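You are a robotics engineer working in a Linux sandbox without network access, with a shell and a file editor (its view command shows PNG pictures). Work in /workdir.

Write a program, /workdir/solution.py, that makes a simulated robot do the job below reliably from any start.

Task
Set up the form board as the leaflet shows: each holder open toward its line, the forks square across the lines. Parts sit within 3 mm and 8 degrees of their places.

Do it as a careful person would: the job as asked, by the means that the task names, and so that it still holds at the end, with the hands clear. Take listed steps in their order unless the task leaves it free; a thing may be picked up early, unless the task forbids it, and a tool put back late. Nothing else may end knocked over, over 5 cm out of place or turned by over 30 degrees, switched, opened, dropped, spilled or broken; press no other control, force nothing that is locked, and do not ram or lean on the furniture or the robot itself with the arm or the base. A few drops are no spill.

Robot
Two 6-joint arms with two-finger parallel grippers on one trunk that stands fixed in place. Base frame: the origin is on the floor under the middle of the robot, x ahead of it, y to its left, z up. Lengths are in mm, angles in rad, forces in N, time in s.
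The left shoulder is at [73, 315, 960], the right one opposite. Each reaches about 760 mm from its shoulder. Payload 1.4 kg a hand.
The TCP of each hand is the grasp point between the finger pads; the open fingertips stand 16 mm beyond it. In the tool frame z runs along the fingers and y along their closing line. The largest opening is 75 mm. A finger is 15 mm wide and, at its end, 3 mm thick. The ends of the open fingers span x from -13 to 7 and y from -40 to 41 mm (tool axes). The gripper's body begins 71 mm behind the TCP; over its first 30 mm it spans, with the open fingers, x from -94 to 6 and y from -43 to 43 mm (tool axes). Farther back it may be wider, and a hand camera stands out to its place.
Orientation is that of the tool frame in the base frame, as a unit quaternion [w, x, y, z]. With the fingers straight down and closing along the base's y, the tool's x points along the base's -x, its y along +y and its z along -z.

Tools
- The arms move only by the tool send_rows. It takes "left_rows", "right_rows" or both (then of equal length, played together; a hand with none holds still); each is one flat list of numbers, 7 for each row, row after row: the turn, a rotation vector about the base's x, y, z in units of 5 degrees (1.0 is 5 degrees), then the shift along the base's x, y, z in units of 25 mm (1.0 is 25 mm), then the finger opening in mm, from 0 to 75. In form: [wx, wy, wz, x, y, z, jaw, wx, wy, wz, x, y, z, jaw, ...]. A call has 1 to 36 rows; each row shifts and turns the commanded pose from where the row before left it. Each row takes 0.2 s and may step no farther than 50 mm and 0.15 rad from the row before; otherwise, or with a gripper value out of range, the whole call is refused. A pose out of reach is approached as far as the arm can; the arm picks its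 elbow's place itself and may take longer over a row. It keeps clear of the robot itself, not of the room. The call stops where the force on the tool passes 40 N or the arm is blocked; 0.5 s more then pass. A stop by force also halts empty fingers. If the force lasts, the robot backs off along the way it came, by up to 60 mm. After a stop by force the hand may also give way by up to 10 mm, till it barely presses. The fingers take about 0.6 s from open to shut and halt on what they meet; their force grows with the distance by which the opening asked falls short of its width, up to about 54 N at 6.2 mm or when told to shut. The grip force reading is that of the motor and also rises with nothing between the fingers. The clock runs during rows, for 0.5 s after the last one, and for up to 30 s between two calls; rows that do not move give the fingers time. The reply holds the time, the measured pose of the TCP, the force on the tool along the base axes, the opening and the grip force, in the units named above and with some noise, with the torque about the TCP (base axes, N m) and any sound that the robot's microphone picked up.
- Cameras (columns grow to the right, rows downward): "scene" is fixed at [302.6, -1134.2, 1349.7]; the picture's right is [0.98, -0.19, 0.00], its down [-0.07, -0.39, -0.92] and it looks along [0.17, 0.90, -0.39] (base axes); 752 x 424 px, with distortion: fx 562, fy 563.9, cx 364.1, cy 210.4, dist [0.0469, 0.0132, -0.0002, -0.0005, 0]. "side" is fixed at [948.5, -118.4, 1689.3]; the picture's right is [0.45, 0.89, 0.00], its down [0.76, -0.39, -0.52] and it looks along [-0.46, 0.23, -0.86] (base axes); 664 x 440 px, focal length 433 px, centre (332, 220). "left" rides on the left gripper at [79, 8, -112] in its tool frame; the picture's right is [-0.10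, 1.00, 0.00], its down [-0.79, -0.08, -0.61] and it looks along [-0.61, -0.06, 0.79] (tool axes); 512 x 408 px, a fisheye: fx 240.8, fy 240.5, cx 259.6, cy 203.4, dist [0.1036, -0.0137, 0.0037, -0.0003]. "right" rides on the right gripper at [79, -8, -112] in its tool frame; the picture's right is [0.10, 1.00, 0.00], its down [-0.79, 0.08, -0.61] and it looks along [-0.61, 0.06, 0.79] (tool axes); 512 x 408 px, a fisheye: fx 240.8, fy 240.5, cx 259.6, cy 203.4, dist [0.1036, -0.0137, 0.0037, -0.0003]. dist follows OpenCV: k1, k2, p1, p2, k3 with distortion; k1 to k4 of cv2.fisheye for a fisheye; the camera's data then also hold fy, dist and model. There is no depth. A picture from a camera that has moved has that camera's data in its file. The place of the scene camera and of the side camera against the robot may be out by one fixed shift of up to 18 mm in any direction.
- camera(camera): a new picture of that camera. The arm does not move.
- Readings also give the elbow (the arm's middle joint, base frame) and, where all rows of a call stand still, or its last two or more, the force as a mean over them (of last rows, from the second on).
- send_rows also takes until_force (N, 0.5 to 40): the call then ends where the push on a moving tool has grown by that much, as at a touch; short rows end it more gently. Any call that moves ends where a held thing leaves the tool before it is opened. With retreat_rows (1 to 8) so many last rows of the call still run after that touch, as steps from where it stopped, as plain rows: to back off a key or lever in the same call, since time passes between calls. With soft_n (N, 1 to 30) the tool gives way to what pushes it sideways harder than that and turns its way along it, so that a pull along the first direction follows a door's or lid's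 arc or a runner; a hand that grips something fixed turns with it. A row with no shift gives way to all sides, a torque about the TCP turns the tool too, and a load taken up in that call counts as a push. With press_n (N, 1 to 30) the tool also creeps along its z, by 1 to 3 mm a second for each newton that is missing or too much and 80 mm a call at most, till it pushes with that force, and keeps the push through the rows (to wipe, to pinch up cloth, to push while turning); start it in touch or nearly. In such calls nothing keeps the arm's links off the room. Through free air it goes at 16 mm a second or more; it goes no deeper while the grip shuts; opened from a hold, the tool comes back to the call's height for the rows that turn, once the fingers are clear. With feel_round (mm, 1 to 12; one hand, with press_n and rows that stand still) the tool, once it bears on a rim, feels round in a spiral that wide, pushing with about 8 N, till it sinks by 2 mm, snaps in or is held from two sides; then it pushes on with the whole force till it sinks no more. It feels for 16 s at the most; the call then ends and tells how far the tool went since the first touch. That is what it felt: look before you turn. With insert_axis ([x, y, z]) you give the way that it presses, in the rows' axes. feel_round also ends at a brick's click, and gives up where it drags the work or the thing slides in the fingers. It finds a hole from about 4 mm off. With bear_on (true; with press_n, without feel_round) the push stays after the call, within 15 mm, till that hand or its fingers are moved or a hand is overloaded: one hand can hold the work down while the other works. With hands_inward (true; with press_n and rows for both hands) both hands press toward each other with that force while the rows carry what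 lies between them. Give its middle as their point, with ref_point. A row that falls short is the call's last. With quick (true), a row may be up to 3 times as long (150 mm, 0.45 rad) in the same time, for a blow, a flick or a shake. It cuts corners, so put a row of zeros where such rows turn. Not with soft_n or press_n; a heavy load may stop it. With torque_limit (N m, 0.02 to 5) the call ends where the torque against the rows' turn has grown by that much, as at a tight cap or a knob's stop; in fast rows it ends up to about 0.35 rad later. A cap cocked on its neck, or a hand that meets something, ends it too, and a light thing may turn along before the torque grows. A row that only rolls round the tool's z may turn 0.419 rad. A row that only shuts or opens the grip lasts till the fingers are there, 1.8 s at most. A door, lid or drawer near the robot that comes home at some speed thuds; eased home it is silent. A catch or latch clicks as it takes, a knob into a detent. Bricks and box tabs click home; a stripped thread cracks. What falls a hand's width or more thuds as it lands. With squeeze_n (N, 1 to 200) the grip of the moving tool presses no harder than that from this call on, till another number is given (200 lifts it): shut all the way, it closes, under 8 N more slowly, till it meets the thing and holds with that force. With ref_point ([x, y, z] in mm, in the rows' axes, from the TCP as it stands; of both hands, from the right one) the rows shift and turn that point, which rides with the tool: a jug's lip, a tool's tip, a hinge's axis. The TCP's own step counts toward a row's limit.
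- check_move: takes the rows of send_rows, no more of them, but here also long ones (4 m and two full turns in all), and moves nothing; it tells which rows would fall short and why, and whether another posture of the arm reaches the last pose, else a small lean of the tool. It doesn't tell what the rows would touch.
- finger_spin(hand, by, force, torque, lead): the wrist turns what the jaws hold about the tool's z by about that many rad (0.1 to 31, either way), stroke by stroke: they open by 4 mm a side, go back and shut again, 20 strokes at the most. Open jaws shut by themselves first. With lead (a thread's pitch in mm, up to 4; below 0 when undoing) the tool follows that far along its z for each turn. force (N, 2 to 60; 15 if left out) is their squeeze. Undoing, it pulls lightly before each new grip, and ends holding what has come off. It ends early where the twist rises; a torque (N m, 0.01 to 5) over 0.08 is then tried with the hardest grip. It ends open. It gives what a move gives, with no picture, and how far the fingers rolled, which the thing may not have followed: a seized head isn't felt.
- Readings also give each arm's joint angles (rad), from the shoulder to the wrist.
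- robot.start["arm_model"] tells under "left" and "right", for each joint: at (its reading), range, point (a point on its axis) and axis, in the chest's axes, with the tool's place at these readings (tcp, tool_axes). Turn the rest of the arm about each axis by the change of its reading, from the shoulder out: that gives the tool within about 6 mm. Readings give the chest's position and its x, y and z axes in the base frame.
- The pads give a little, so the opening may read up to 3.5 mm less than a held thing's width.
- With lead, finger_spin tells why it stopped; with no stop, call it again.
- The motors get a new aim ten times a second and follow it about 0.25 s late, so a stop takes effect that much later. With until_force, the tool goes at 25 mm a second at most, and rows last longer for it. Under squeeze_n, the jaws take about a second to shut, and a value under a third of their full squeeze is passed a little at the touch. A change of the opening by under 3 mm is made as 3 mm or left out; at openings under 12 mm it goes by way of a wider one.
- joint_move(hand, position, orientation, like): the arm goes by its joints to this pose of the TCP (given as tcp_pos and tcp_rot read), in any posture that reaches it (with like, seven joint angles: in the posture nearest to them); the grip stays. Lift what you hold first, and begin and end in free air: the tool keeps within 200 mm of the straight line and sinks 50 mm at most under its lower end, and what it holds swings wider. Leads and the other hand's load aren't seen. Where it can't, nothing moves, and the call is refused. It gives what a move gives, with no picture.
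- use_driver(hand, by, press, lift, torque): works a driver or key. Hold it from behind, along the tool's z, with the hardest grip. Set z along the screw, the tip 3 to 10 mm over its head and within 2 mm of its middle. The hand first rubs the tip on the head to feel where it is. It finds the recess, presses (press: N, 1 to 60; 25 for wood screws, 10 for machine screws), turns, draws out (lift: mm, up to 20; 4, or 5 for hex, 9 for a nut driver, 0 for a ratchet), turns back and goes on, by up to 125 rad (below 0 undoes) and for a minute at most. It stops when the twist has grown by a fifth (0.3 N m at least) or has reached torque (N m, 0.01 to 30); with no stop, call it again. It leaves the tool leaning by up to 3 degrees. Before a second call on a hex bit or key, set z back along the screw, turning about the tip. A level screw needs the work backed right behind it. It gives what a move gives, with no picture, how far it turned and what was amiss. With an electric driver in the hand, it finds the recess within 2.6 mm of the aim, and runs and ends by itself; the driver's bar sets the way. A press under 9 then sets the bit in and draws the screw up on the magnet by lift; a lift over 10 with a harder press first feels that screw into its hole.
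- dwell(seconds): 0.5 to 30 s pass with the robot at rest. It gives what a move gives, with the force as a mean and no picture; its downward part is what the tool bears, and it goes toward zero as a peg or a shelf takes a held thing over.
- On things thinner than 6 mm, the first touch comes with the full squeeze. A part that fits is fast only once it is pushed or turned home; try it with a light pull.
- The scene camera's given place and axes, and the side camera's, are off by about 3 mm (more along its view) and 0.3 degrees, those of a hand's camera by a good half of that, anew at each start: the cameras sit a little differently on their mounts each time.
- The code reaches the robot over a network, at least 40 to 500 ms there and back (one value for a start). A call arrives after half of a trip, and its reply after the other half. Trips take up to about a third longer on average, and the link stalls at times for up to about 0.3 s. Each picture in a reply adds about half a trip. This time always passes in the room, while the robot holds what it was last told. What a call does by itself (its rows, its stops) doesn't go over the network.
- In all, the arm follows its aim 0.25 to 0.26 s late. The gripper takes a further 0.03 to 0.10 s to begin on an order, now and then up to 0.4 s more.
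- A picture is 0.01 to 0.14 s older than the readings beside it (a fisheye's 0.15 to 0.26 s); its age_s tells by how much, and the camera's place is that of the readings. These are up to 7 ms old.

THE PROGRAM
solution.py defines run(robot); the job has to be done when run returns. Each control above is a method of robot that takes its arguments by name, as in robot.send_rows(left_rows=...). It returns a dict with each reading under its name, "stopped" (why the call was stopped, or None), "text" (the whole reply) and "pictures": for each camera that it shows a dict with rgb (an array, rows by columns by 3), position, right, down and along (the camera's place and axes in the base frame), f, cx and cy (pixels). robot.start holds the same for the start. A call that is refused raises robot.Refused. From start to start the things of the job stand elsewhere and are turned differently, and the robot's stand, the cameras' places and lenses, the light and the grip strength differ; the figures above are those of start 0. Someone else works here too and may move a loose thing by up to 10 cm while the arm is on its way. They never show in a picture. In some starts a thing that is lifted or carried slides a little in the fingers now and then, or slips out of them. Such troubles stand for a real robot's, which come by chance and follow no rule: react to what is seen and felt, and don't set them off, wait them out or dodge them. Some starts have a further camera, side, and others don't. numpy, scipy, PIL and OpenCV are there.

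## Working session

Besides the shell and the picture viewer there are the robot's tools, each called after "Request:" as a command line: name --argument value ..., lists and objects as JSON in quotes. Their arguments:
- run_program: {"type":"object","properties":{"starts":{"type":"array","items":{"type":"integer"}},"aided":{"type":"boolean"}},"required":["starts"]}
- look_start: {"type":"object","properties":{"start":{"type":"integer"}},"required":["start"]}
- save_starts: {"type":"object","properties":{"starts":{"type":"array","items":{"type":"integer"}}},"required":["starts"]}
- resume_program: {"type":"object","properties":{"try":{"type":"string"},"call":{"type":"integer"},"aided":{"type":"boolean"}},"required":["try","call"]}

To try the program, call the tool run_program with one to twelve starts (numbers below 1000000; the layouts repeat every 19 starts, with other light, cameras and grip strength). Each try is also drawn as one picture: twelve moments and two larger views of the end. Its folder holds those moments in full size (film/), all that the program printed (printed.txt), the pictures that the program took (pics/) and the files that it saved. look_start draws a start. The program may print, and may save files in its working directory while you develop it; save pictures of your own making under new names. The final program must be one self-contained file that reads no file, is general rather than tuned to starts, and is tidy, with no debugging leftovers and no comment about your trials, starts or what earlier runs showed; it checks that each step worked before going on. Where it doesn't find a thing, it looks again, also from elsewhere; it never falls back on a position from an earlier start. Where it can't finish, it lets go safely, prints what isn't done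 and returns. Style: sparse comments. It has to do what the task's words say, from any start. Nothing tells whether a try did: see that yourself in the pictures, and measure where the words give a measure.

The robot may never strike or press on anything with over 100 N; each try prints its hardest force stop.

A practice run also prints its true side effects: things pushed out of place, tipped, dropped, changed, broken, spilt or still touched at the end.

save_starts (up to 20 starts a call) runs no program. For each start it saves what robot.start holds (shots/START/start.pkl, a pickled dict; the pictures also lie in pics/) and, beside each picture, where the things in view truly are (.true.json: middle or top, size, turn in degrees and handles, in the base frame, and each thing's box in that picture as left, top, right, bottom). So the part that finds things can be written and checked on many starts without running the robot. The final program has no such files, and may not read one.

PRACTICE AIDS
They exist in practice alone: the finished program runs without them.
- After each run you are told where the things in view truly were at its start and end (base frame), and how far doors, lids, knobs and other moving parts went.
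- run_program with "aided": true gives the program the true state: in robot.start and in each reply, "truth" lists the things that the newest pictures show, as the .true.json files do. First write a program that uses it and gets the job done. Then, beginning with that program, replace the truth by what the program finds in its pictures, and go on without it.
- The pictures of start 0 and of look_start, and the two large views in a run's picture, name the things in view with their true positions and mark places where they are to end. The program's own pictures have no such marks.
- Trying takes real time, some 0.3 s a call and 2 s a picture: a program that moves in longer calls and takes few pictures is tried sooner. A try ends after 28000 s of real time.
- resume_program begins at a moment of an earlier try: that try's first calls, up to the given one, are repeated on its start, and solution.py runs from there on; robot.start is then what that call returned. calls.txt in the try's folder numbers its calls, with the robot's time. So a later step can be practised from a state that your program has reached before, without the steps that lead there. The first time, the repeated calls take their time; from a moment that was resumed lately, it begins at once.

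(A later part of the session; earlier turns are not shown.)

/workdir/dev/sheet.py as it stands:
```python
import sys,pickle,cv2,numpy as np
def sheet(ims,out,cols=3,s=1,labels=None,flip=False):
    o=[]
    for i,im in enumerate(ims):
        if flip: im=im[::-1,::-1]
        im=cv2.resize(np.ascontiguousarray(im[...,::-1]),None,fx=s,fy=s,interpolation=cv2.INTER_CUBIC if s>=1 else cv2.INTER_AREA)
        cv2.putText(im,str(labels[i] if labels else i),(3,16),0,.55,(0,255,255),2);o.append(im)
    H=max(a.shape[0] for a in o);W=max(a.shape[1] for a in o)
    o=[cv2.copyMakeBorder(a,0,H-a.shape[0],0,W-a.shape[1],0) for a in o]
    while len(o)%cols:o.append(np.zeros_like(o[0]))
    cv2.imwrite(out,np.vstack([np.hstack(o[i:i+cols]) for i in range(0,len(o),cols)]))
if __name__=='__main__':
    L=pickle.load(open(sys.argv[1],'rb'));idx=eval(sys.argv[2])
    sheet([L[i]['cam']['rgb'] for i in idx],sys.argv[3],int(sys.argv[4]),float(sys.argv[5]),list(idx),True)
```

```bash
cd /workdir && cat src/40_arm.py dev/harness.py build.py truth.py
```

```text
# ---------------------------------------------------------------- an arm and its calibration

BOARD_GUESS = np.array([460.0, -30, 760])
# joint offsets, sag per N m, play against the last way, play with the load, wind-up, root pose, camera mount
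CALIBRATION_MEAN = np.r_[np.zeros(6), np.array([0, 0.6, 0.7, 4.5, 4, 0, -2.6, -0.3, -0.3, -0.7, -0.7, -0.7,
                                                0, 0, 0, 1.7, 1.7, 1.7]) * 1e-3, [-0.08] * 6, np.zeros(12)]
CALIBRATION_SPREAD = np.r_[np.array([15, 15, 15, 45, 45, 45, 0.01, 0.3, 0.5, 2, 2, 2] + [0.6] * 12) * 1e-3, [0.03] * 6,
                           0.008, 0.015, 0.3, 200, 200, 15, [0.003] * 3, [1.7] * 3]
POSE_NOISE = np.array([1.5e-3] * 3 + [0.3] * 3)
PLAY = 0.005
# per joint: how far the aim leads the joint by friction, by friction per N m, per N m of load and always
LEAD_MEAN = np.array([[4.2, 3.5, 3.5, 6.0, 8.5, 7.3], [0, 1.05, 0.9, 1, 1, 0], [0, -0.3, 0, 0, 0, 0], [0] * 6]).T * 1e-3
LEAD_SPREAD = np.array([1.5, 0.25, 0.4, 2]) * 1e-3


class Stopped(Exception):
    pass


class Arm:
    def __init__(self, robot, name):
        self.robot, self.name, self.side = robot, name, SIDE[name]
        self.root_in_base = np.asarray(robot.start["chest position"], float).round() + (60, 300 * self.side, 0)
        self.x, self.covariance = CALIBRATION_MEAN.copy(), np.diag(CALIBRATION_SPREAD ** 2)
        self.root_guess = shift(self.root_in_base - BOARD_GUESS)
        self.fixes, self.way, self.q = [], np.zeros(6), None
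        self.leads, self.lead_covariance = LEAD_MEAN.copy(), np.tile(np.diag(LEAD_SPREAD ** 2), (6, 1, 1))
        self.read(robot.start)
        self.aim, self.jaw = self.q.copy(), self.width
        self.sent = forward(self.side, self.q)[0]
        picture = self.picture(robot.start)
        self.lens = Lens(picture)
        self.given_mount = inv(self.sent) @ self.given_camera(picture)

    def picture(self, reply=None):
        if reply is None or self.name not in reply["pictures"]:
            reply = self.robot.camera(camera=self.name)
        return reply["pictures"][self.name]

    def given_camera(self, picture):
        R = Rotation.from_matrix(np.array([picture[k] for k in ("right", "down", "along")]).T).as_matrix()
        return pose(R, picture["position"] - self.root_in_base)

    def read(self, reply):
        q = np.delete(np.asarray(reply[self.name + "_joint angles"], float), 2)
        if self.q is not None:
            self.way = np.clip(self.way + 2 * (q - self.q) / PLAY, -1, 1)
        self.q, self.width = q, reply[self.name + "_gripper_width"]
        self.force = np.asarray(reply[self.name + "_contact_force"], float)
        self.reply = reply

    # ---- where the hand truly is

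    def joint_error(self, x, torque, way=0, lag=0):
        return (x[..., :6] + x[..., 6:12] * torque + x[..., 12:18] * way + x[..., 18:24] * np.tanh(torque / 0.05)
                + x[..., 24:30] * lag)

    def root(self, x):
        return self.root_guess @ twist(x[..., 30:36])

    def mount(self, x):
        return self.given_mount @ twist(x[..., 36:42])

    def tool_at(self, x, q, torque, way, lag):
        return self.root(x) @ forward(self.side, q + self.joint_error(x, torque, way, lag))[0]

    @property
    def state(self):
        return self.q, gravity_torque(self.side, self.q), self.way.copy(), self.aim - self.q

    @property
    def tool(self):
        return self.tool_at(self.x, *self.state)

    def links(self, q):
        """Tool poses and joint points in the board's frame for joint readings q."""
        tool, points, _ = forward(self.side, q + self.joint_error(self.x, gravity_torque(self.side, q)))
        return self.root(self.x) @ tool, carry(self.root(self.x), points)

    def solve(self, T, rough=False):
        """The joint readings at which the tool truly is at T."""
        q = inverse(self.side, inv(self.root(self.x)) @ T) - self.x[:6]
        return q if rough else q + self.x[:6] - self.joint_error(self.x, gravity_torque(self.side, q))

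    def cameras(self, states):
        """Camera poses for the states, under the calibration and under each of its nudges."""
        x = (self.x + np.vstack([np.zeros(len(self.x)), np.diag(CALIBRATION_SPREAD * NUDGE)]))[:, None]
        return self.tool_at(x, *map(np.array, zip(*states))) @ self.mount(x)

    def adopt(self, other):
        """Takes the board's place from the other arm as a first guess."""
        self.root_guess = other.root(other.x) @ shift(self.root_in_base - other.root_in_base)

    def calibrate(self, rounds=2):
        states, fixes = zip(*self.fixes)
        noise = np.ones((len(fixes), 1, 1)) * POSE_NOISE
        noise[-1] *= 0.5
        A, b, at = (np.array([getattr(f, k) for f in fixes]) for k in ("A", "b", "at"))
        whiten = np.linalg.inv(np.linalg.cholesky(np.eye(6) + A * noise ** 2 @ np.swapaxes(A, 1, 2)))
        for k in range(rounds):
            miss = (whiten @ (A @ untwist(inv(at) @ self.cameras(states))[..., None] - b[..., None]))[..., 0]
            w = 1 / np.sqrt(1 + (miss[0] ** 2).sum(-1, keepdims=True) / 20) if k else 1.0
            J, r = ((miss[1:] - miss[0]) * w).reshape(len(self.x), -1).T / NUDGE, (miss[0] * w).ravel()
            covariance = np.linalg.inv(J.T @ J + np.eye(len(self.x)))
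            pull = J.T @ r + (self.x - CALIBRATION_MEAN) / CALIBRATION_SPREAD
            self.x = self.x - covariance @ pull * CALIBRATION_SPREAD
        self.covariance = covariance * np.outer(CALIBRATION_SPREAD, CALIBRATION_SPREAD)

    def look(self, things=(), held=None, reply=None):
        """Takes a picture, places it by the board's marks and improves the calibration with it."""
        state = self.state
        cameras = self.cameras([state])[:, 0]
        J = untwist(inv(cameras[0]) @ cameras[1:]).T / NUDGE / CALIBRATION_SPREAD
        T, covariance = cameras[0], J @ self.covariance @ J.T + np.diag((1.5 * POSE_NOISE) ** 2)
        view = View(self.picture(reply), self.lens, self.mount(self.x), T, self.width)
        things = list(things) + ([(held[0], view.tool @ held[1])] if held else [])
        unsure = np.sqrt(np.trace(covariance[:3, :3])) > 0.015
        fix = view.register(T, covariance, things)
        if fix.share < 0.6 and (unsure or fix.expected > 20):
            others = [view.register(T, covariance * 9, things, guess, 7) for guess in view.board_guesses(T)]
            fix = max([fix] + [f for f in others if f.marks > 14 and f.share > 0.55], key=lambda f: f.marks)
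        view.placed = fix.share > 0.5 and fix.marks > (30 if unsure else 3)
        view.sure, view.arm, view.state, view.fix = view.placed or not unsure, self, state, fix
        if view.placed:
            view.T = fix.T
            self.fixes.append((state, fix))
            self.calibrate(6 if unsure else 2)
            view.mount = self.mount(self.x)
        return view

    # ---- moving

    def lead_terms(self, q, way):
        torque = gravity_torque(self.side, q)
        return np.stack(np.broadcast_arrays(way, way * np.abs(torque), torque, 1.0), -1)

    def lead(self, q, way):
        return (self.lead_terms(q, way) * self.leads).sum(-1)

    def learn_lead(self, way):
        terms = self.lead_terms(self.q, way)
        for j in np.flatnonzero(way):
            gain = self.lead_covariance[j] @ terms[j] / (terms[j] @ self.lead_covariance[j] @ terms[j] + 0.003 ** 2)
            self.leads[j] += gain * np.clip(self.aim[j] - self.q[j] - terms[j] @ self.leads[j], -0.01, 0.01)
            self.lead_covariance[j] -= np.outer(gain, terms[j] @ self.lead_covariance[j])

    def send(self, aims, jaw=None, **options):
        """Sends joint aims as rows, one each 0.2 s."""
        self.jaw = self.jaw if jaw is None else float(np.clip(jaw, 0, 75))
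        rows = []
        for q, T in zip(aims, forward(self.side, np.asarray(aims))[0]):
            w, d = rotvec(T[:3, :3] @ self.sent[:3, :3].T), T[:3, 3] - self.sent[:3, 3]
            n = int(max(norm(w) / 0.148, norm(d) / 49)) + 1
            rows += [[*(w / n / rad(5)), *(d / n / 25), self.jaw]] * n
            self.sent, self.aim = T, q
        for i in range(0, len(rows), 36):
            reply = self.robot.send_rows(**{self.name + "_rows": np.ravel(rows[i:i + 36]).tolist()}, **options)
            self.read(reply)
            if reply["stopped"]:
                self.aim = self.q.copy()
                self.sent = forward(self.side, self.q)[0]
                raise Stopped(reply["stopped"])

    def follow(self, path, jaw=None, rest=1, free=True, **options):
        """Takes the joints along a path of readings, leading each one by its friction."""
        steps = np.diff(np.vstack([self.q, path]), axis=0)
        middle = self.lead(self.q, 0.0)
        ways = [np.clip((self.aim - self.q - middle) / (self.lead(self.q, 1.0) - middle), -1, 1)]
        for step in steps:
            ways.append(np.clip(np.where(ways[-1] * step > 0, ways[-1], 0) + step / 0.0015, -1, 1))
        aims = list(path + self.lead(path, np.array(ways[1:])))
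        self.send(aims + aims[-1:] * rest, jaw, **options)
        last = steps[-4:].sum(0)
        self.way = np.where(np.abs(last) > PLAY, np.sign(last), self.way)
        if free:
            self.learn_lead(np.where((np.abs(last) > 0.012) & (ways[-1] == np.sign(last)), ways[-1], 0))

    def settle(self, T, point=(0, 0, 0), within=0.8, tries=3):
        """Nudges the joints till a point of the tool is where it would be at pose T."""
        for _ in range(tries):
            miss = carry(self.tool, point) - carry(T, point)
            if norm(miss * (1, 1, 0.6)) < within:
                break
            goal = self.solve(T) - self.joint_error(self.x, 0, self.way) + self.x[:6]
            way = np.sign(goal - self.q) * (np.abs(goal - self.q) > np.array([1.2, 1.2, 1.5, 2.5, 2.5, 6]) * 1e-3)
            still = (self.aim + self.q + self.lead(self.q, 0.0)) / 2
            self.send([np.where(way, goal + self.lead(goal, 0.9 * way), still)] * 2)
        return norm(carry(self.tool, point) - carry(T, point))

    def grip(self, jaw, rows=4, **options):
        """Moves the fingers alone, with the joints' aims eased so that the hand stays."""
        self.send([(self.aim + self.q + self.lead(self.q, 0.0)) / 2] * rows, jaw, **options)

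    def paced(self, path, speed):
        """Resamples a dense joint path into rows that start and end softly; speed in mm/s."""
        tools = forward(self.side, path)[0]
        steps = np.maximum(norm(np.diff(tools[:, :3, 3], axis=0)), 330 * norm(untwist(inv(tools[:-1]) @ tools[1:])[:, :3]))
        s = np.r_[0, np.cumsum(steps + 1e-6)]
        ramp = np.minimum(0.2 * speed, 2.0 * 1.7 ** np.arange(200))
        n = 1
        while True:
            pace = np.minimum(np.minimum(0.2 * speed, 3 * ramp[:n]), ramp[:n][::-1])
            if pace.sum() >= s[-1] or n == len(ramp):
                break
            n += 1
        return np.stack([np.interp(np.cumsum(pace) * s[-1] / pace.sum(), s, q) for q in path.T], 1)

    def travel(self, stops, speed=230, **options):
        """Goes through joint postures."""
        stops = [self.q] + list(stops)
        dense = np.vstack([np.linspace(a, b, 30) for a, b in zip(stops[:-1], stops[1:])])
        self.follow(self.paced(dense, speed), **options)

    def glide(self, *poses, speed=80, **options):
        """Goes straight through tool poses."""
        poses = [self.links(self.q)[0]] + list(poses)
        dense = self.solve(np.array([blend(a, b, t) for a, b in zip(poses[:-1], poses[1:]) for t in np.linspace(0, 1, 12)]))
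        dense = dense[np.isfinite(dense).all(1)]
        self.follow(self.paced(np.vstack([self.q, np.clip(dense, Q_LOW + 0.02, Q_HIGH - 0.02)]), speed), **options)


# ---- development harness
import pickle as _pk, time as _time, sys as _sys
np.set_printoptions(precision=2, suppress=True, linewidth=190)
class Recorder:
    def __init__(s, robot):
        s.robot=robot; s.start=robot.start; s.Refused=robot.Refused; s.f=open('calls.pkl','wb'); s.put('start',{},robot.start); s.n=0
    def put(s,name,kw,r):
        r=dict(r)
        if 'pictures' in r:
            r['pictures']={k:dict(p,rgb=cv2.imencode('.png',p['rgb'])[1]) for k,p in r['pictures'].items()}
        _pk.dump((name,kw,r),s.f); s.f.flush()
    def __getattr__(s,name):
        def call(**kw):
            r=getattr(s.robot,name)(**kw); s.put(name,kw,r); s.n+=1; s.last=r; return r
        return call
def load_calls(d):
    out=[];f=open(d+'/calls.pkl','rb')
    while True:
        try: n,kw,r=_pk.load(f)
        except (EOFError,_pk.UnpicklingError): return out
        for p in r.get('pictures',{}).values(): p['rgb']=cv2.imdecode(p['rgb'],1)
        out.append((n,kw,r))
class Replay:
    class Refused(Exception): pass
    class End(BaseException): pass
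    def __init__(s,d): s.calls=load_calls(d); s.start=s.calls[0][2]; s.n=0
    def __getattr__(s,name):
        def call(**kw):
            s.n+=1
            if s.n>=len(s.calls) or s.calls[s.n][0]!=name: raise s.End(f'{s.n} {name}')
            s.last=s.calls[s.n][2]; return s.last
        return call
def true_board(start):
    f=min(tuple(t['centre']) for t in start['truth'] if t['name']=='routing fork');return np.array([f[0]-25,f[1]-308,760.])
def aimed(arm,p,tilt=0,roll=0,side=0):
    r=arm.root(arm.x)[:3,3];a=np.arctan2(p[1]-r[1],p[0]-r[0])
    return pose(rot([0,0,a])@rot([0,-rad(tilt),0])@rot([rad(side),0,0])@rot([0,0,rad(roll)])@FINGERS_DOWN,p)
import glob,sys
src=''.join(open(f).read() for f in sorted(glob.glob('/workdir/src/*.py')))
open('/workdir/dev/sol.py','w').write(src+open('/workdir/dev/harness.py').read())
if len(sys.argv)>1:
    open('/workdir/solution.py','w').write(src+''.join('\n'+open(f).read() for f in sys.argv[1:] if f!='final'))
import json,glob,pickle
def truth(s):
    T={}
    for f in glob.glob(f'/workdir/shots/{s}/pics/*.true.json'):
        for t in json.load(open(f))['things']:
            T[(t['name'],tuple(t['centre']))]=t
    return [T[k] for k in sorted(T)]
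def start(s): return pickle.load(open(f'/workdir/shots/{s}/start.pkl','rb'))
if __name__=='__main__':
  for s in range(19):
    d=start(s)
    print('==',s,list(d['pictures']),d['left_tcp_pos'],d['right_tcp_pos'],d['chest position'],d['scene']['position'] if 'scene' in d else d['pictures']['scene']['position'])
    for t in truth(s):
        if t['name']=='routing fork' and t['tilt']==0: print('F',[int(v) for v in t['centre']],int(t['yaw']),end=' ');continue
        print('  ',t['name'][:9],[int(v) for v in t['centre']],int(t['yaw']),t['tilt'],[int(v) for v in t['foot_top_z']],{k:v for k,v in t.items() if k not in('name','centre','yaw','tilt','foot_top_z','box','size')} or '')
    print()
```

```bash
cd /workdir && python3 truth.py | cut -c1-150 | awk '{printf "%s", $0; if ($1=="==") printf "\n"; else printf ";"} END {print ""}' | sed 's/  */ /g' | cut -c1-1100; cat dev/views.py dev/geo.py dev/col.py
```

```text
== 0 ['scene', 'right', 'left', 'side'] [194.7, 519.8, 1006.5] [271.6, -11.1, 960.5] [-0.0, -0.0, 960.0] [ 302.6 -1134.2 1349.7]
 clip nest [317, 233, 762] 98 0 [740, 784] ; clip nest [558, 355, 762] 20 0 [740, 784] ; connector [316, -229, 758] -95 90 [740, 776] ; connector [488, -338, 762] -26 0 [740, 784] ; connector [583, -333, 762] 29 0 [740, 784] ; connector [662, -292, 762] 150 0 [740, 784] ; guide pos [328, 132, 776] -19 0 [740, 813] ; guide pos [332, 428, 776] 52 0 [740, 813] ; guide pos [362, 567, 776] 36 0 [740, 813] ; guide pos [677, 539, 776] 107 0 [740, 813] ;F [535, 408, 783] -90 F [535, 462, 783] -90 F [585, 408, 783] -90 F [585, 462, 783] -90 F [635, 462, 783] -90 ;== 1 ['scene', 'right', 'left', 'side'] [231.8, 495.4, 987.8] [265.4, -67.6, 1003.5] [-0.1, -0.2, 959.8] [ 175.4 -980.2 1112.5]
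 clip nest [386, 362, 762] -42 0 [740, 784] ; clip nest [467, 330, 762] -110 0 [740, 784] ; connector [244, -375, 762] 107 0 [740, 784] ; connector [257, -538, 762] -3 0 [740, 784] ; connector [340, -489, 758] 107 42 [730, 786] ; connector [583, -301, 763] 126 90 [740, 786] ; guide pos [233, 186, 776] 87 0 [740, 813] ; guide pos [614, 166, 776] 83 0 [740, 813] ; guide pos [617, 113, 776] -49 0 [740, 813] ; guide pos [707, 108, 776] -157 0 [740, 813] ;F [435, 208, 783] -90 F [435, 262, 783] -90 F [485, 208, 783] -90 F [485, 262, 783] -90 F [535, 262, 783] -90 ;== 2 ['scene', 'right', 'left', 'side'] [344.8, 346.5, 959.5] [271.6, 14.4, 960.4] [-0.1, 0.0, 959.8] [-512.9 1344.4 1521.6]
 clip nest [353, 472, 762] 175 0 [740, 784] ; clip nest [556, 443, 762] 14 0 [740, 784] ; connector [279, -246, 758] 58 42 [730, 786] ; connector [287, -360, 762] 123 0 [740, 784] ; connector [446, -455, 762] 104 0 [740, 784] ; connector [630, -314, 758] -96 90 [740, 776] ; guide pos [280, 149, 776] 86 0 [740, 813] ; guide pos [476, 443, 777] -26 0 [740, 813] ; guide pos [506, 273, 760] -172 62 [731, 789] ; guide pos [600, 273, 760] -90 62 [734, 786] ;F [485, 308, 783] -90 F [485, 362, 783] -90 F [535, 308, 783] -96 F [535, 362, 783] -90 F [585, 362, 783] -90 ;== 3 ['scene', 'right', 'left', 'side'] [210.8, 516.0, 990.8] [269.9, -42.2, 959.3] [0.0, -0.1, 960.0] [ 342.5 -958.3 1191.6]
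 clip nest [714, 158, 762] 51 0 [740, 784] ; clip nest [744, 338, 762] -105 0 [740, 784] ; connector [289, -447, 762] 60 0 [740, 784] ; connector [302, -312, 758] -172 42 [730, 786] ; connector [377, -491, 762] -26 0 [740, 784] ; connector [477, -307, 758] -1 42 [730, 786] ; guide pos [279, 144, 776] 62 0 [740, 813] ; guide pos [351, 450, 777] 137 0 [740, 813] ; guide pos [443, 223, 760] -23 62 [731, 788] ; guide pos [670, 231, 776] -15 0 [740, 813] ;F [485, 258, 783] -90 F [485, 312, 783] -90 F [535, 258, 783] -90 F [535, 312, 783] -90 F [585, 312, 783] -90 ;== 4 ['scene', 'right', 'left', 'side'] [230.1, 607.5, 960.9] [271.7, -21.3, 960.6] [0.0, 0.1, 960.1] [ 355.2 -893.1 1137.5]
 clip nest [293, 172, 762] -163 0 [740, 784] ; clip nest [645, 463, 762] -30 0 [740, 784] ; connector [320, -388, 762] -123 0 [740, 784] ; connector [447, -333, 764] 79 9 [738, 790] ; connector [525, -208, 758] 175 42 [730, 786] ; connector [691, -327, 762] 5 0 [740, 784] ; guide pos [272, 262, 776] -171 0 [740, 813] ; guide pos [273, 124, 776] 159 0 [740, 813] ; guide pos [280, 530, 776] -45 0 [740, 813] ; guide pos [655, 232, 776] -88 0 [740, 813] ;F [485, 358, 783] -90 F [485, 412, 783] -90 F [535, 358, 783] -90 F [535, 412, 783] -90 F [585, 412, 783] -90 ;== 5 ['scene', 'right', 'left', 'side'] [223.1, 507.9, 1020.8] [271.3, -33.5, 959.7] [-0.0, -0.0, 960.0] [ -14.6 -1240.6 1255.8]
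 clip nest [277, 188, 762] 82 0 [740, 784] ; clip nest [446, 217, 762] 139 0 [740, 784] ; connector [281, -291, 762] -67 0 [740, 784] ; connector [399, -499, 762] 161 0 [740, 784] ; connector [500, -484, 762] 106 0 [740, 784] ; connector [577, -317, 767] -113 4 [743, 791] ; guide pos [278, 130, 776] 178 0 [740, 813] ; guide pos [449, 404, 776] -116 0 [740, 813] ; guide pos [523, 202, 776] 109 0 [740, 813] ; guide pos [622, 153, 776] -33 0 [740, 813] ;F [485, 258, 783] -90 F [485, 312, 783] -90 F [535, 258, 783] -90 F [535, 312, 783] -90 F [585, 312, 783] -90 ;== 6 ['scene', 'right', 'left', 'side'] [245.8, 481.6, 959.3] [261.9, -80.5, 990.1] [0.0, -0.0, 959.9] [ 215.5 -956.3 1298.7]
 clip nest [315, 343, 762] 17 0 [740, 784] ; clip nest [483, 359, 762] 35 0 [740, 784] ; connector [470, -547, 762] -100 0 [740, 784] ; connector [555, -564, 762] 18 0 [740, 784] ; connector [567, -362, 768] 117 0 [746, 790] ; connector [635, -460, 762] 114 0 [740, 784] ; guide pos [398, 173, 760] 8 62 [734, 786] ; guide pos [518, 155, 776] 127 0 [740, 813] ; guide pos [627, 129, 776] 33 0 [740, 813] ; guide pos [655, 229, 776] 3 0 [740, 813] ;F [485, 208, 783] -90 F [485, 262, 783] -90 F [535, 208, 783] -90 F [535, 262, 783] -90 F [585, 262, 783] -90 ;== 7 ['scene', 'right', 'left', 'side'] [237.7, 495.1, 980.9] [315.3, -108.1, 960.1] [-0.0, 0.1, 960.0] [ 258.2 -1001.5 1217.6]
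 clip nest [278, 274, 762] 99 0 [740, 784] ; clip nest [412, 159, 762] -125 0 [740, 784] ; connector [260, -359, 758] 127 90 [740, 776] ; connector [277, -234, 758] -30 42 [730, 786] ; connector [546, -527, 762] -60 0 [740, 784] ; connector [653, -316, 758] 105 90 [740, 776] ; guide pos [296, 124, 776] -132 0 [740, 813] ; guide pos [532, 305, 776] 106 0 [740, 813] ; guide pos [549, 362, 777] -169 0 [740, 813] ; guide pos [628, 119, 776] 146 0 [740, 813] ;F [485, 208, 783] -90 F [485, 262, 783] -90 F [535, 208, 783] -90 F [535, 262, 783] -90 F [585, 262, 783] -90 ;== 8 ['scene', 'right', 'left', 'side'] [303.8, 254.7, 1003.1] [270.6, -5.5, 959.4] [0.0, -0.1, 959.9] [ 65.3 -1244.6 1286.9]
 clip nest [270, 357, 752] 60 90 [736, 767] ; clip nest [462, 210, 762] 157 0 [740, 784] ; connector [387, -309, 768] 35 0 [746, 790] ; connector [458, -459, 762] -178 0 [740, 784] ; connector [510, -310, 767] 78 3 [743, 790] ; connector [616, -437, 762] -3 0 [740, 784] ; guide pos [336, 211, 777] -75 0 [740, 813] ; guide pos [546, 209, 776] 25 0 [740, 813] ; guide pos [594, 343, 780] 175 0 [744, 817] ; guide pos [663, 186, 776] 157 0 [740, 813] ;F [485, 258, 783] -90 F [485, 312, 783] -90 F [535, 258, 783] -90 F [535, 312, 783] -90 F [585, 312, 783] -90 ;== 9 ['scene', 'right', 'left', 'side'] [230.4, 500.2, 994.2] [289.9, -422.6, 957.5] [0.0, -0.0, 960.1] [ 323.2 -979.2 1068.3]
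 clip nest [246, 124, 762] -111 0 [740, 784] ; clip nest [570, 224, 762] 67 0 [740, 784] ; connector [251, -497, 762] 158 0 [740, 784] ; connector [361, -359, 758] -1 42 [730, 786] ; connector [609, -310, 758] -109 90 [740, 776] ; connector [701, -376, 762] -82 0 [740, 784] ; guide pos [274, 327, 776] -34 0 [740, 813] ; guide pos [336, 346, 776] -152 0 [740, 813] ; guide pos [467, 369, 776] -86 0 [740, 813] ; guide pos [578, -58, 776] -129 0 [740, 813] ;F [435, 208, 783] -90 F [435, 262, 783] -90 F [485, 208, 783] -90 F [485, 262, 783] -90 F [535, 262, 783] -90 ;== 10 ['scene', 'right', 'left', 'side'] [279.6, 571.4, 960.8] [317.2, -100.9, 960.4] [-0.0, 0.1, 959.9] [ 216.4 -921.3 1281.1]
 clip nest [282, 276, 762] 14 0 [740, 784] ; clip nest [511, 395, 762] 45 0 [740, 784] ; connector [278, -294, 758] -110 42 [730, 786] ; connector [311, -454, 758] -14 90 [740, 776] ; connector [400, -513, 762] -123 0 [740, 784] ; connector [596, -463, 762] 171 0 [740, 784] ; form boar [738, -25, 873] -83 0 [740, 1005] ; guide pos [270, 156, 776] 149 0 [740, 813] ; guide pos [274, 105, 776] -171 0 [740, 813] ; guide pos [634, 369, 776] -135 0 [740, 813] ; guide pos [679, 268, 776] 110 0 [740, 813] ;F [485, 258, 783] -90 F [485, 312, 783] -90 F [535, 258, 783] -90 F [535, 312, 783] -90 F [585, 312, 783] -90 ;== 11 ['scene', 'right', 'left', 'side'] [304.8, 306.0, 990.4] [268.9, -46.4, 960.5] [0.1, -0.1, 960.3] [ 100.6 831. 1123.3]
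 clip nest [370, 150, 762] -167 0 [740, 784] ; clip nest [454, 416, 762] -32 0 [740, 784] ; connector [377, -222, 758] -36 42 [730, 786] ; connector [381, -306, 762] 53 0 [740, 784] ; connector [510, -317, 763] -23 26 [733, 793] ; connector [761, -109, 758] -97 90 [740, 776] ; guide pos [382, 251, 776] 98 0 [740, 813] ; guide pos [422, 364, 776] 169 0 [740, 813] ; guide pos [510, 208, 776] -47 0 [740, 813] ; guide pos [531, 419, 776] 56 0 [740, 813] ;F [585, 258, 783] -90 F [585, 312, 783] -90 F [635, 258, 783] -90 F [635, 312, 783] -90 F [685, 312, 783] -90 ;== 12 ['scene', 'right', 'left', 'side'] [194.9, 521.3, 984.4] [303.5, -386.3, 956.2] [-0.0, -0.0, 960.0] [ 32. 1257. 1187.]
 clip nest [495, 220, 762] -46 0 [740, 784] ; clip nest [537, 412, 762] 71 0 [740, 784] ; connector [238, -458, 762] 29 0 [740, 784] ; connector [367, -474, 762] 3 0 [740, 784] ; connector [475, -308, 758] -180 42 [730, 786] ; connector [560, -402, 762] -31 0 [740, 784] ; guide pos [191, 199, 776] -176 0 [740, 813] ; guide pos [360, 390, 749] -97 91 [739, 759] ; guide pos [360, 441, 776] 117 0 [740, 813] ; guide pos [435, 430, 776] 26 0 [740, 813] ;F [385, 258, 783] -90 F [385, 312, 783] -90 F [435, 258, 783] -90 F [435, 312, 783] -90 F [485, 312, 783] -90 ;== 13 ['scene', 'right', 'left', 'side'] [226.4, 499.9, 1019.3] [265.9, -53.0, 960.6] [0.0, 0.1, 959.9] [ 291.5 -1313. 1419.6]
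 clip nest [332, 143, 762] -92 0 [740, 784] ; clip nest [593, 162, 753] -2 78 [733, 773] ; connector [331, -200, 762] -132 0 [740, 784] ; connector [411, -358, 758] 178 42 [730, 786] ; connector [457, -564, 762] -174 0 [740, 784] ; connector [543, -545, 762] 33 0 [740, 784] ; guide pos [341, 184, 776] -63 0 [740, 813] ; guide pos [488, 409, 776] -12 0 [740, 813] ; guide pos [500, 338, 749] 15 91 [736, 763] ; guide pos [586, 348, 776] 82 0 [740, 813] ;F [535, 208, 783] -90 F [535, 262, 783] -90 F [585, 208, 783] -90 F [585, 262, 783] -90 F [635, 262, 783] -90 ;== 14 ['scene', 'right', 'left', 'side'] [252.2, 593.7, 961.4] [272.7, -21.3, 959.7] [0.2, 0.0, 960.0] [ 246.7 -808.6 1305.6]
 clip nest [469, 312, 753] 90 78 [737, 769] ; clip nest [531, 312, 753] 20 78 [733, 773] ; connector [453, -414, 762] 144 0 [740, 784] ; connector [474, -346, 762] -90 0 [740, 784] ; connector [572, -218, 767] -121 5 [742, 791] ; connector [737, -281, 762] 135 0 [740, 784] ; guide pos [341, 175, 776] -32 0 [740, 813] ; guide pos [410, 310, 767] -93 85 [754, 779] ; guide pos [532, 551, 776] -22 0 [740, 813] ; guide pos [720, 443, 776] -142 0 [740, 813] ;F [535, 358, 783] -90 F [535, 412, 783] -90 F [585, 358, 783] -90 F [585, 412, 783] -90 F [635, 412, 783] -90 ;== 15 ['scene', 'right', 'left', 'side'] [261.4, 461.7, 1007.3] [311.3, -117.6, 987.5] [0.0, -0.1, 960.1] [ -37.5 -919.9 1216.8]
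 clip nest [294, 299, 762] 109 0 [740, 784] ; clip nest [561, 313, 762] -52 0 [740, 784] ; connector [282, -389, 758] -17 42 [730, 786] ; connector [288, -230, 765] -170 14 [736, 793] ; connector [356, -409, 758] 179 42 [730, 786] ; connector [562, -537, 762] 59 0 [740, 784] ; guide pos [403, 291, 776] 34 0 [740, 813] ; guide pos [500, 304, 776] -170 0 [740, 813] ; guide pos [627, -140, 777] -111 0 [740, 813] ; guide pos [678, 39, 776] -110 0 [740, 813] ;F [485, 158, 783] -90 F [485, 212, 783] -90 F [535, 158, 783] -90 F [535, 212, 783] -90 F [585, 212, 783] -90 ;== 16 ['scene', 'right', 'left', 'side'] [187.4, 625.8, 961.0] [268.5, 53.3, 960.3] [0.1, 0.0, 959.9] [ 385.8 -805.7 1123.9]
 clip nest [223, 139, 762] 120 0 [740, 784] ; clip nest [285, 362, 753] -169 79 [733, 773] ; connector [270, -328, 762] -74 0 [740, 784] ; connector [420, -312, 762] -177 0 [740, 784] ; connector [507, -317, 758] 154 90 [740, 776] ; connector [609, -115, 758] 80 90 [740, 776] ; guide pos [229, 199, 776] -119 0 [740, 813] ; guide pos [246, 522, 777] 121 0 [740, 813] ; guide pos [419, 533, 749] 92 91 [739, 759] ; guide pos [694, 467, 776] -158 0 [740, 813] ;F [435, 408, 783] -90 F [435, 462, 783] -90 F [485, 408, 783] -90 F [485, 462, 783] -90 F [535, 462, 783] -90 ;== 17 ['scene', 'right', 'left', 'side'] [273.8, 575.3, 960.6] [268.8, -53.8, 1001.2] [-0.1, 0.1, 960.2] [ 816.5 -824.4 1190.3]
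 clip nest [300, 214, 762] -25 0 [740, 784] ; clip nest [461, 350, 762] -112 0 [740, 784] ; connector [288, -364, 762] -157 0 [740, 784] ; connector [358, -480, 762] -52 0 [740, 784] ; connector [517, -310, 761] 0 33 [733, 790] ; connector [637, -396, 762] -31 0 [740, 784] ; guide pos [280, 154, 776] -144 0 [740, 813] ; guide pos [288, 271, 776] -7 0 [740, 813] ; guide pos [583, 203, 761] 1 67 [738, 785] ; guide pos [718, 340, 776] 168 0 [740, 813] ;F [485, 258, 783] -90 F [485, 312, 783] -90 F [535, 258, 783] -90 F [535, 312, 783] -90 F [585, 312, 783] -90 ;== 18 ['scene', 'right', 'left', 'side'] [330.1, 218.1, 959.9] [319.4, -100.3, 959.8] [-0.1, -0.1, 960.0] [ 146.7 1195.2 1127.1]
 clip nest [330, 273, 762] -93 0 [740, 784] ; clip nest [667, 239, 762] -165 0 [740, 784] ; connector [263, -260, 758] 107 90 [740, 776] ; connector [322, -525, 758] -27 42 [730, 786] ; connector [467, -568, 762] 99 0 [740, 784] ; connector [724, -405, 762] -63 0 [740, 784] ; guide pos [326, 318, 777] 122 0 [740, 813] ; guide pos [438, 302, 776] -78 0 [740, 813] ; guide pos [554, 311, 777] -105 0 [740, 813] ; guide pos [580, 115, 757] 59 69 [732, 783] ;F [485, 158, 783] -90 F [485, 212, 783] -90 F [535, 158, 783] -90 F [535, 212, 783] -90 F [585, 212, 783] -90 ;
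from sol import *
import pickle,os
class Fake:
    def __init__(s,start): s.start=start
def views_of(d,B=None):
    """re-register all hand pictures of a recorded run; returns {call: view}"""
    C=load_calls(d);rb=Fake(C[0][2]);A={h:Arm(rb,h) for h in SIDE};V={}
    V[0]=A['right'].look(reply=C[0][2]);A['left'].adopt(A['right'])
    for i,(n,kw,r) in enumerate(C[1:],1):
        if n=='camera': V[i]=A[kw['camera']].look(reply=r)
        elif 'left_joint angles' in r:
            for a in A.values():
                a.read(r);a.aim=a.q+a.lead(a.q,a.way)
    return V,A,C
def views_old(f):
    L=pickle.load(open(f,'rb'));A={};V={}
    for i,e in enumerate(L):
        h=e['h'];r=dict(e['r'],pictures={h:e['cam']})
        if h not in A:
            o=list(A.values());A[h]=Arm(Fake(r),h)
            if o: A[h].adopt(o[0])
        a=A[h];a.read(r);a.aim=a.q.copy();V[i]=a.look(reply=r)
    return V,A
def retouch(V):
    for v in V.values():
        if not v.placed or v.fix.marks<25: v.T=v.arm.cameras([v.state])[0,0]
        v.mount=v.arm.mount(v.arm.x)
def overlay(v,items,centre,half=45,s=4,pts=None):
    uv=v.project(np.asarray(centre,float));x,y=np.rint(uv).astype(int)
    im=np.pad(v.rgb,((300,300),(300,300),(0,0)))[y+300-half:y+300+half,x+300-half:x+300+half]
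    im=cv2.resize(np.clip(255*(im/255)**.75,0,255).astype(np.uint8),None,fx=s,fy=s,interpolation=cv2.INTER_CUBIC)
    def put(P,c):
        for p in (v.project(P)-(x-half,y-half)+.5)*s-.5: cv2.circle(im,(int(round(p[0]*4)),int(round(p[1]*4))),3,c,-1,cv2.LINE_AA,2)
    for m,T in items: put(carry(T,m.outline(carry(inv(T),v.T[:3,3])).points),(0,255,255))
    if pts is not None: put(pts,(255,0,255))
    return im[::-1,::-1]
def save(V,f):
    for v in V.values(): v.arm.robot=None
    pickle.dump(V,open(f,'wb'))
if __name__=='__main__':
    V,A,C=views_of('../runs/009_start2');retouch(V);save(V,'V9.pkl')
    for a in A.values(): print(a.x[36:]*[1e3,1e3,1e3,1,1,1],np.sqrt(np.diag(a.covariance))[36:]*[1e3,1e3,1e3,1,1,1])
    V,A=views_old('../runs/004_start0/log.pkl');retouch(V);save(V,'V4.pkl');print([(i,int(v.fix.marks),round(v.fix.share,2)) for i,v in V.items()])
from views import *
from sheet import sheet
V9=pickle.load(open('V9.pkl','rb'));V4=pickle.load(open('V4.pkl','rb'))
def pin(d,x=0): return lathe([(d['pr']-1,-14),(d['pr'],-13),(d['pr'],0)],(x,0),'steel',12)
def make(kind,d):
    if kind=='holder':
        L,W=d['L'],d['W']
        return Model(kind,[box(-L,L,-W,W,0,d['b']),box(-L,-L+d['t'],-W,W,d['b'],d['H']),box(-L+d['t'],L,W-d['w'],W,d['b'],d['h']),box(-L+d['t'],L,-W,-W+d['w'],d['b'],d['h']),pin(d,14),pin(d,-14)])
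    if kind=='post': return Model(kind,[lathe([(d['R1'],0),(d['R1'],d['f'])]),lathe([(d['r'],d['f']),(d['r'],d['c'])]),lathe([(d['R2'],d['c']),(d['R2'],d['H'])]),pin(d)])
    if kind=='nest': return Model(kind,[lathe([(d['R'],0),(d['R'],d['H'])]),pin(d)])
    if kind=='fork': return Model(kind,[box(-d['L'],d['L'],-d['W'],d['W'],0,d['b']),pin(d)]+[r for s in(1,-1) for r in(rod((s*d['x'],0,d['b']),(s*d['x'],0,d['k']),d['r'],'steel',10),rod((s*d['x'],0,d['k']),(s*d['X'],0,d['H']),d['r'],'steel',10))])
DIM=dict(holder=dict(L=23,W=18,b=9,t=6,H=30,w=5,h=23,pr=3.6),post=dict(R1=9.5,R2=9.5,r=6.5,f=5,c=54,H=59,pr=3.6),nest=dict(R=11.5,H=30,pr=3.6),fork=dict(L=13.8,W=6.8,b=12,x=8.7,k=46,X=13,H=61,r=2.4,pr=3.6))
def P(x,y,z,yaw=0,R=np.eye(3)): return pose(rot([0,0,rad(yaw)])@R,[x,y,z])
OBS=dict(holder=[(V4,[8,9,10,14,3],P(-22,-438,-6,154)),(V4,[8,9,13,2],P(73,-433,-6,209)),(V4,[8,9,2,1],P(152,-392,-6,330)),(V9,[230,234],P(-90,-202,0,270)),(V9,[182,187],P(-14,-455,-6,284))],
 post=[(V4,[19,21],P(-182,32,-6)),(V4,[25,26,20],P(-178,328,-6)),(V4,[25,26],P(-148,467,-6)),(V9,[68,73],P(-180,149,-6)),(V9,[132,167,171],pose(align(UP,[.85,-.5,0]),[-19,119,9.5]))],
 nest=[(V4,[19,20,21,25,26],P(-193,133,-6)),(V4,[23,24,17],P(48,255,-6)),(V9,[62,66,83,113,117,78],P(0,22,0)),(V9,[12,17],P(-107,472,-6))],
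 fork=[(V4,[23,24,26,19],P(25,308,0)),(V4,[23,24,26],P(25,362,0)),(V9,[167,171],P(0,140,0)),(V9,[119,123],P(25,308,0)),(V9,[119,123,126],P(25,362,0))])
def show(kind):
    m=make(kind,DIM[kind]);ims=[];lab=[]
    for V,idx,T in OBS[kind]:
        for i in idx: ims.append(overlay(V[i],[(m,T)],carry(T,m.middle),50,3));lab.append(i)
    sheet(ims,'../v/s.png',6,1,lab)
def measure(v,m,T,reach):
    o=m.outline(carry(inv(T),v.T[:3,3]));W=carry(T,o.points);k=v.unhidden(W);W=W[k];uv=v.project(W)
    n=unit(v.project(W+.1*o.along[k]@T[:3,:3].T)-uv)[:,::-1]*(1,-1);st=np.arange(-reach-.5,reach+.6,.5)
    g=norm(sample(v.rgb,uv[:,None]+(st+.5)[None,:,None]*n[:,None])-sample(v.rgb,uv[:,None]+(st-.5)[None,:,None]*n[:,None]))
    off,h,_=peak(g*np.exp(-(st/reach)**2/3),st);ok=h>3
    return o.points[k][ok],n[ok],((uv*n).sum(1)+off)[ok],np.minimum(h[ok]/10,1)
if __name__=='__main__':
  import sys
  for kind in sys.argv[1:]:
    d=DIM[kind];keys=list(d);O=OBS[kind];d0=dict(d)
    for it,reach in enumerate([5,5,4,4,3,3,2,2,2,2] if kind!='fork' else [1.5]*4+[3,3,2,2,2,2]):
        m=make(kind,d);rows=[];rhs=[];N=len(keys)+6*len(O);ms=[make(kind,dict(d,**{k:d[k]+.02})) for k in keys] if it>3 else []
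        for a,(V,idx,T) in enumerate(O):
            for i in idx:
                v=V[i];X,n,t,w=measure(v,m,T,reach)
                if not len(X): continue
                f=lambda T,X:(v.project(carry(T,X))*n).sum(1);r=t-f(T,X);J=np.zeros((len(r),N))
                for j in range(6): J[:,len(keys)+6*a+j]=(f(T@NUDGES[j],X)-f(T,X))/NUDGE
                for j,m2 in enumerate(ms):
                    E=m2.edge_table;_,k=cKDTree(E[:,:3]).query(X);dX=E[k,:3]-X;dX*=(norm(dX)<.08)[:,None];J[:,j]=(f(T,X+dX)-f(T,X))/.02
                w=w/(1+(r/(.35*reach))**2);rows.append(J*w[:,None]);rhs.append(r*w)
        J=np.vstack(rows);r=np.concatenate(rhs);x=np.linalg.solve(J.T@J+np.diag([1]*len(keys)+([300]*3+[1]*3 if kind!='fork' else [3e5,3e5,3e3,100,100,1000])*len(O)),J.T@r)
        for j,k in enumerate(keys): d[k]+=x[j]
        O[:]=[(V,idx,T@twist(x[len(keys)+6*a:][:6])) for a,(V,idx,T) in enumerate(O)]
    print(kind,{k:round(float(v),2) for k,v in d.items()},r.std());
    for _,_,T in O: print(T[:3,3],T[:3,2],np.degrees(np.arctan2(T[1,0],T[0,0])))
    show(kind);os.rename('../v/s.png',f'../v/{kind}.png')
from views import *
import sys;sys.path.insert(0,'..')
from truth import truth
def true_parts(s):
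    tr=truth(s);B=true_board({'truth':tr});out=[]
    for t in tr:
        m={'clip':NEST,'guid':POST,'conn':HOLDER,'rout':FORK}.get(t['name'][:4])
        if m is None: continue
        c=np.array(t['centre'])-B;T=None
        if t['tilt']==0: T=pose(rot([0,0,rad(t['yaw']+{HOLDER:180,FORK:90}.get(m,0))]),[c[0],c[1],t['foot_top_z'][0]+14-760])
        out.append((m,T,c,t))
    return out
def samples(v,s):
    out=collections.defaultdict(list);G=np.stack(np.meshgrid(np.arange(-140,140,8),np.arange(-230,230,8),[0]),-1).reshape(-1,3);G=G[v.unhidden(G)]
    if len(G)<100: return out
    c=sample(v.rgb,v.project(G));g=c.mean(1);white=np.median(c[g>np.percentile(g,50)],0)
    def add(k,P): out[k].append(sample(v.rgb,v.project(P[v.unhidden(P)]))/white)
    add('board',G);out['white'].append(white[None]/255)
    add('table',np.stack(np.meshgrid(np.arange(-190,200,12),np.r_[-560:-420:12,450:560:12],[-20]),-1).reshape(-1,3))
    add('rack',np.stack(np.meshgrid(np.arange(-130,0,6),np.r_[-345:-290:6,295:375:6],[0]),-1).reshape(-1,3))
    for m,T,c,t in true_parts(s):
        if T is None or norm(c-v.T[:3,3])>420: continue
        uv=v.project(carry(T,m.middle));U=uv+np.stack(np.meshgrid(np.arange(-50,50.),np.arange(-50,50.)),-1);R=v.rays(U)@T[:3,:3];e=carry(inv(T),v.T[:3,3])
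        D=np.array([x.hit(e,R)[0] for x in m.solids]);tag=np.array([x.tag for x in m.solids])[D.argmin(0)];ok=np.isfinite(D.min(0))&v.lens.inside(U)&(v.hand_at(U)>1e3)
        for tg in('body','steel'):
            k=cv2.erode((ok&(tag==tg)).astype(np.uint8),np.ones((3,3)),iterations=2 if tg=='body' else 1)>0
            if k.sum()<3: continue
            px=sample(v.rgb,U[k])/white;name=m.kind+' '+tg
            if name=='holder body': h=np.median((cv2.cvtColor(px[None],cv2.COLOR_RGB2HSV)[0,:,0]+30)%360);name=['red','yellow','green','blue'][np.argmin(abs(h-np.array([30,82,165,260])))]
            out[name].append(px)
    return out
def report(V,s):
    for h in SIDE:
        S=collections.defaultdict(list)
        for v in V.values():
            if v.arm.name==h and v.placed:
                for k,x in samples(v,s).items(): S[k]+=x
        for k in S:
            c=np.vstack(S[k]).astype(np.float32)
            if len(c)<3: continue
            H=cv2.cvtColor(c[None],cv2.COLOR_RGB2HSV)[0];H[:,0]=(H[:,0]+30)%360-30
            ALL[k].append('%d%s n%5d H%s S%s V%s'%(s,h[0],len(c),*np.percentile(H*[1,100,100],[5,50,95],axis=0).T.round().astype(int)))
if __name__=='__main__':
  ALL=collections.defaultdict(list)
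  report(pickle.load(open('V4.pkl','rb')),0)
  for s in (1,2,3,7):
    V,A=views_old(f'../runs/007_start{s}/log.pkl');retouch(V);report(V,s)
  for k in sorted(ALL): print(k);print('  '+'\n  '.join(ALL[k]))
```

View /workdir/start0/pics/000_side.png

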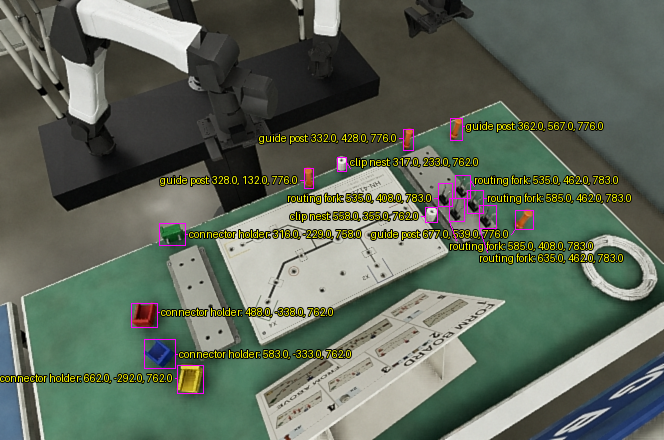

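```bash
cd /workdir/dev && cat sheet.py && python3 -c "
from views import *
from sheet import sheet
V=pickle.load(open('V9.pkl','rb'))
print(list(V))
ims=[np.clip(V[i].rgb,0,255).astype(np.uint8)[::-1,::-1] for i in (17,27,62,83,132,171,197,230,234)]
sheet(ims,'../v/s.png',3,1,[17,27,62,83,132,171,197,230,234])
"
```

```text
import sys,pickle,cv2,numpy as np
def sheet(ims,out,cols=3,s=1,labels=None,flip=False):
    o=[]
    for i,im in enumerate(ims):
        if flip: im=im[::-1,::-1]
        im=cv2.resize(np.ascontiguousarray(im[...,::-1]),None,fx=s,fy=s,interpolation=cv2.INTER_CUBIC if s>=1 else cv2.INTER_AREA)
        cv2.putText(im,str(labels[i] if labels else i),(3,16),0,.55,(0,255,255),2);o.append(im)
    H=max(a.shape[0] for a in o);W=max(a.shape[1] for a in o)
    o=[cv2.copyMakeBorder(a,0,H-a.shape[0],0,W-a.shape[1],0) for a in o]
    while len(o)%cols:o.append(np.zeros_like(o[0]))
    cv2.imwrite(out,np.vstack([np.hstack(o[i:i+cols]) for i in range(0,len(o),cols)]))
if __name__=='__main__':
    L=pickle.load(open(sys.argv[1],'rb'));idx=eval(sys.argv[2])
    sheet([L[i]['cam']['rgb'] for i in idx],sys.argv[3],int(sys.argv[4]),float(sys.argv[5]),list(idx),True)
[0, 4, 6, 8, 10, 12, 17, 20, 22, 27, 62, 66, 68, 73, 76, 78, 83, 113, 117, 119, 123, 126, 128, 132, 167, 171, 174, 176, 178, 180, 182, 187, 190, 192, 197, 230, 234]
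```

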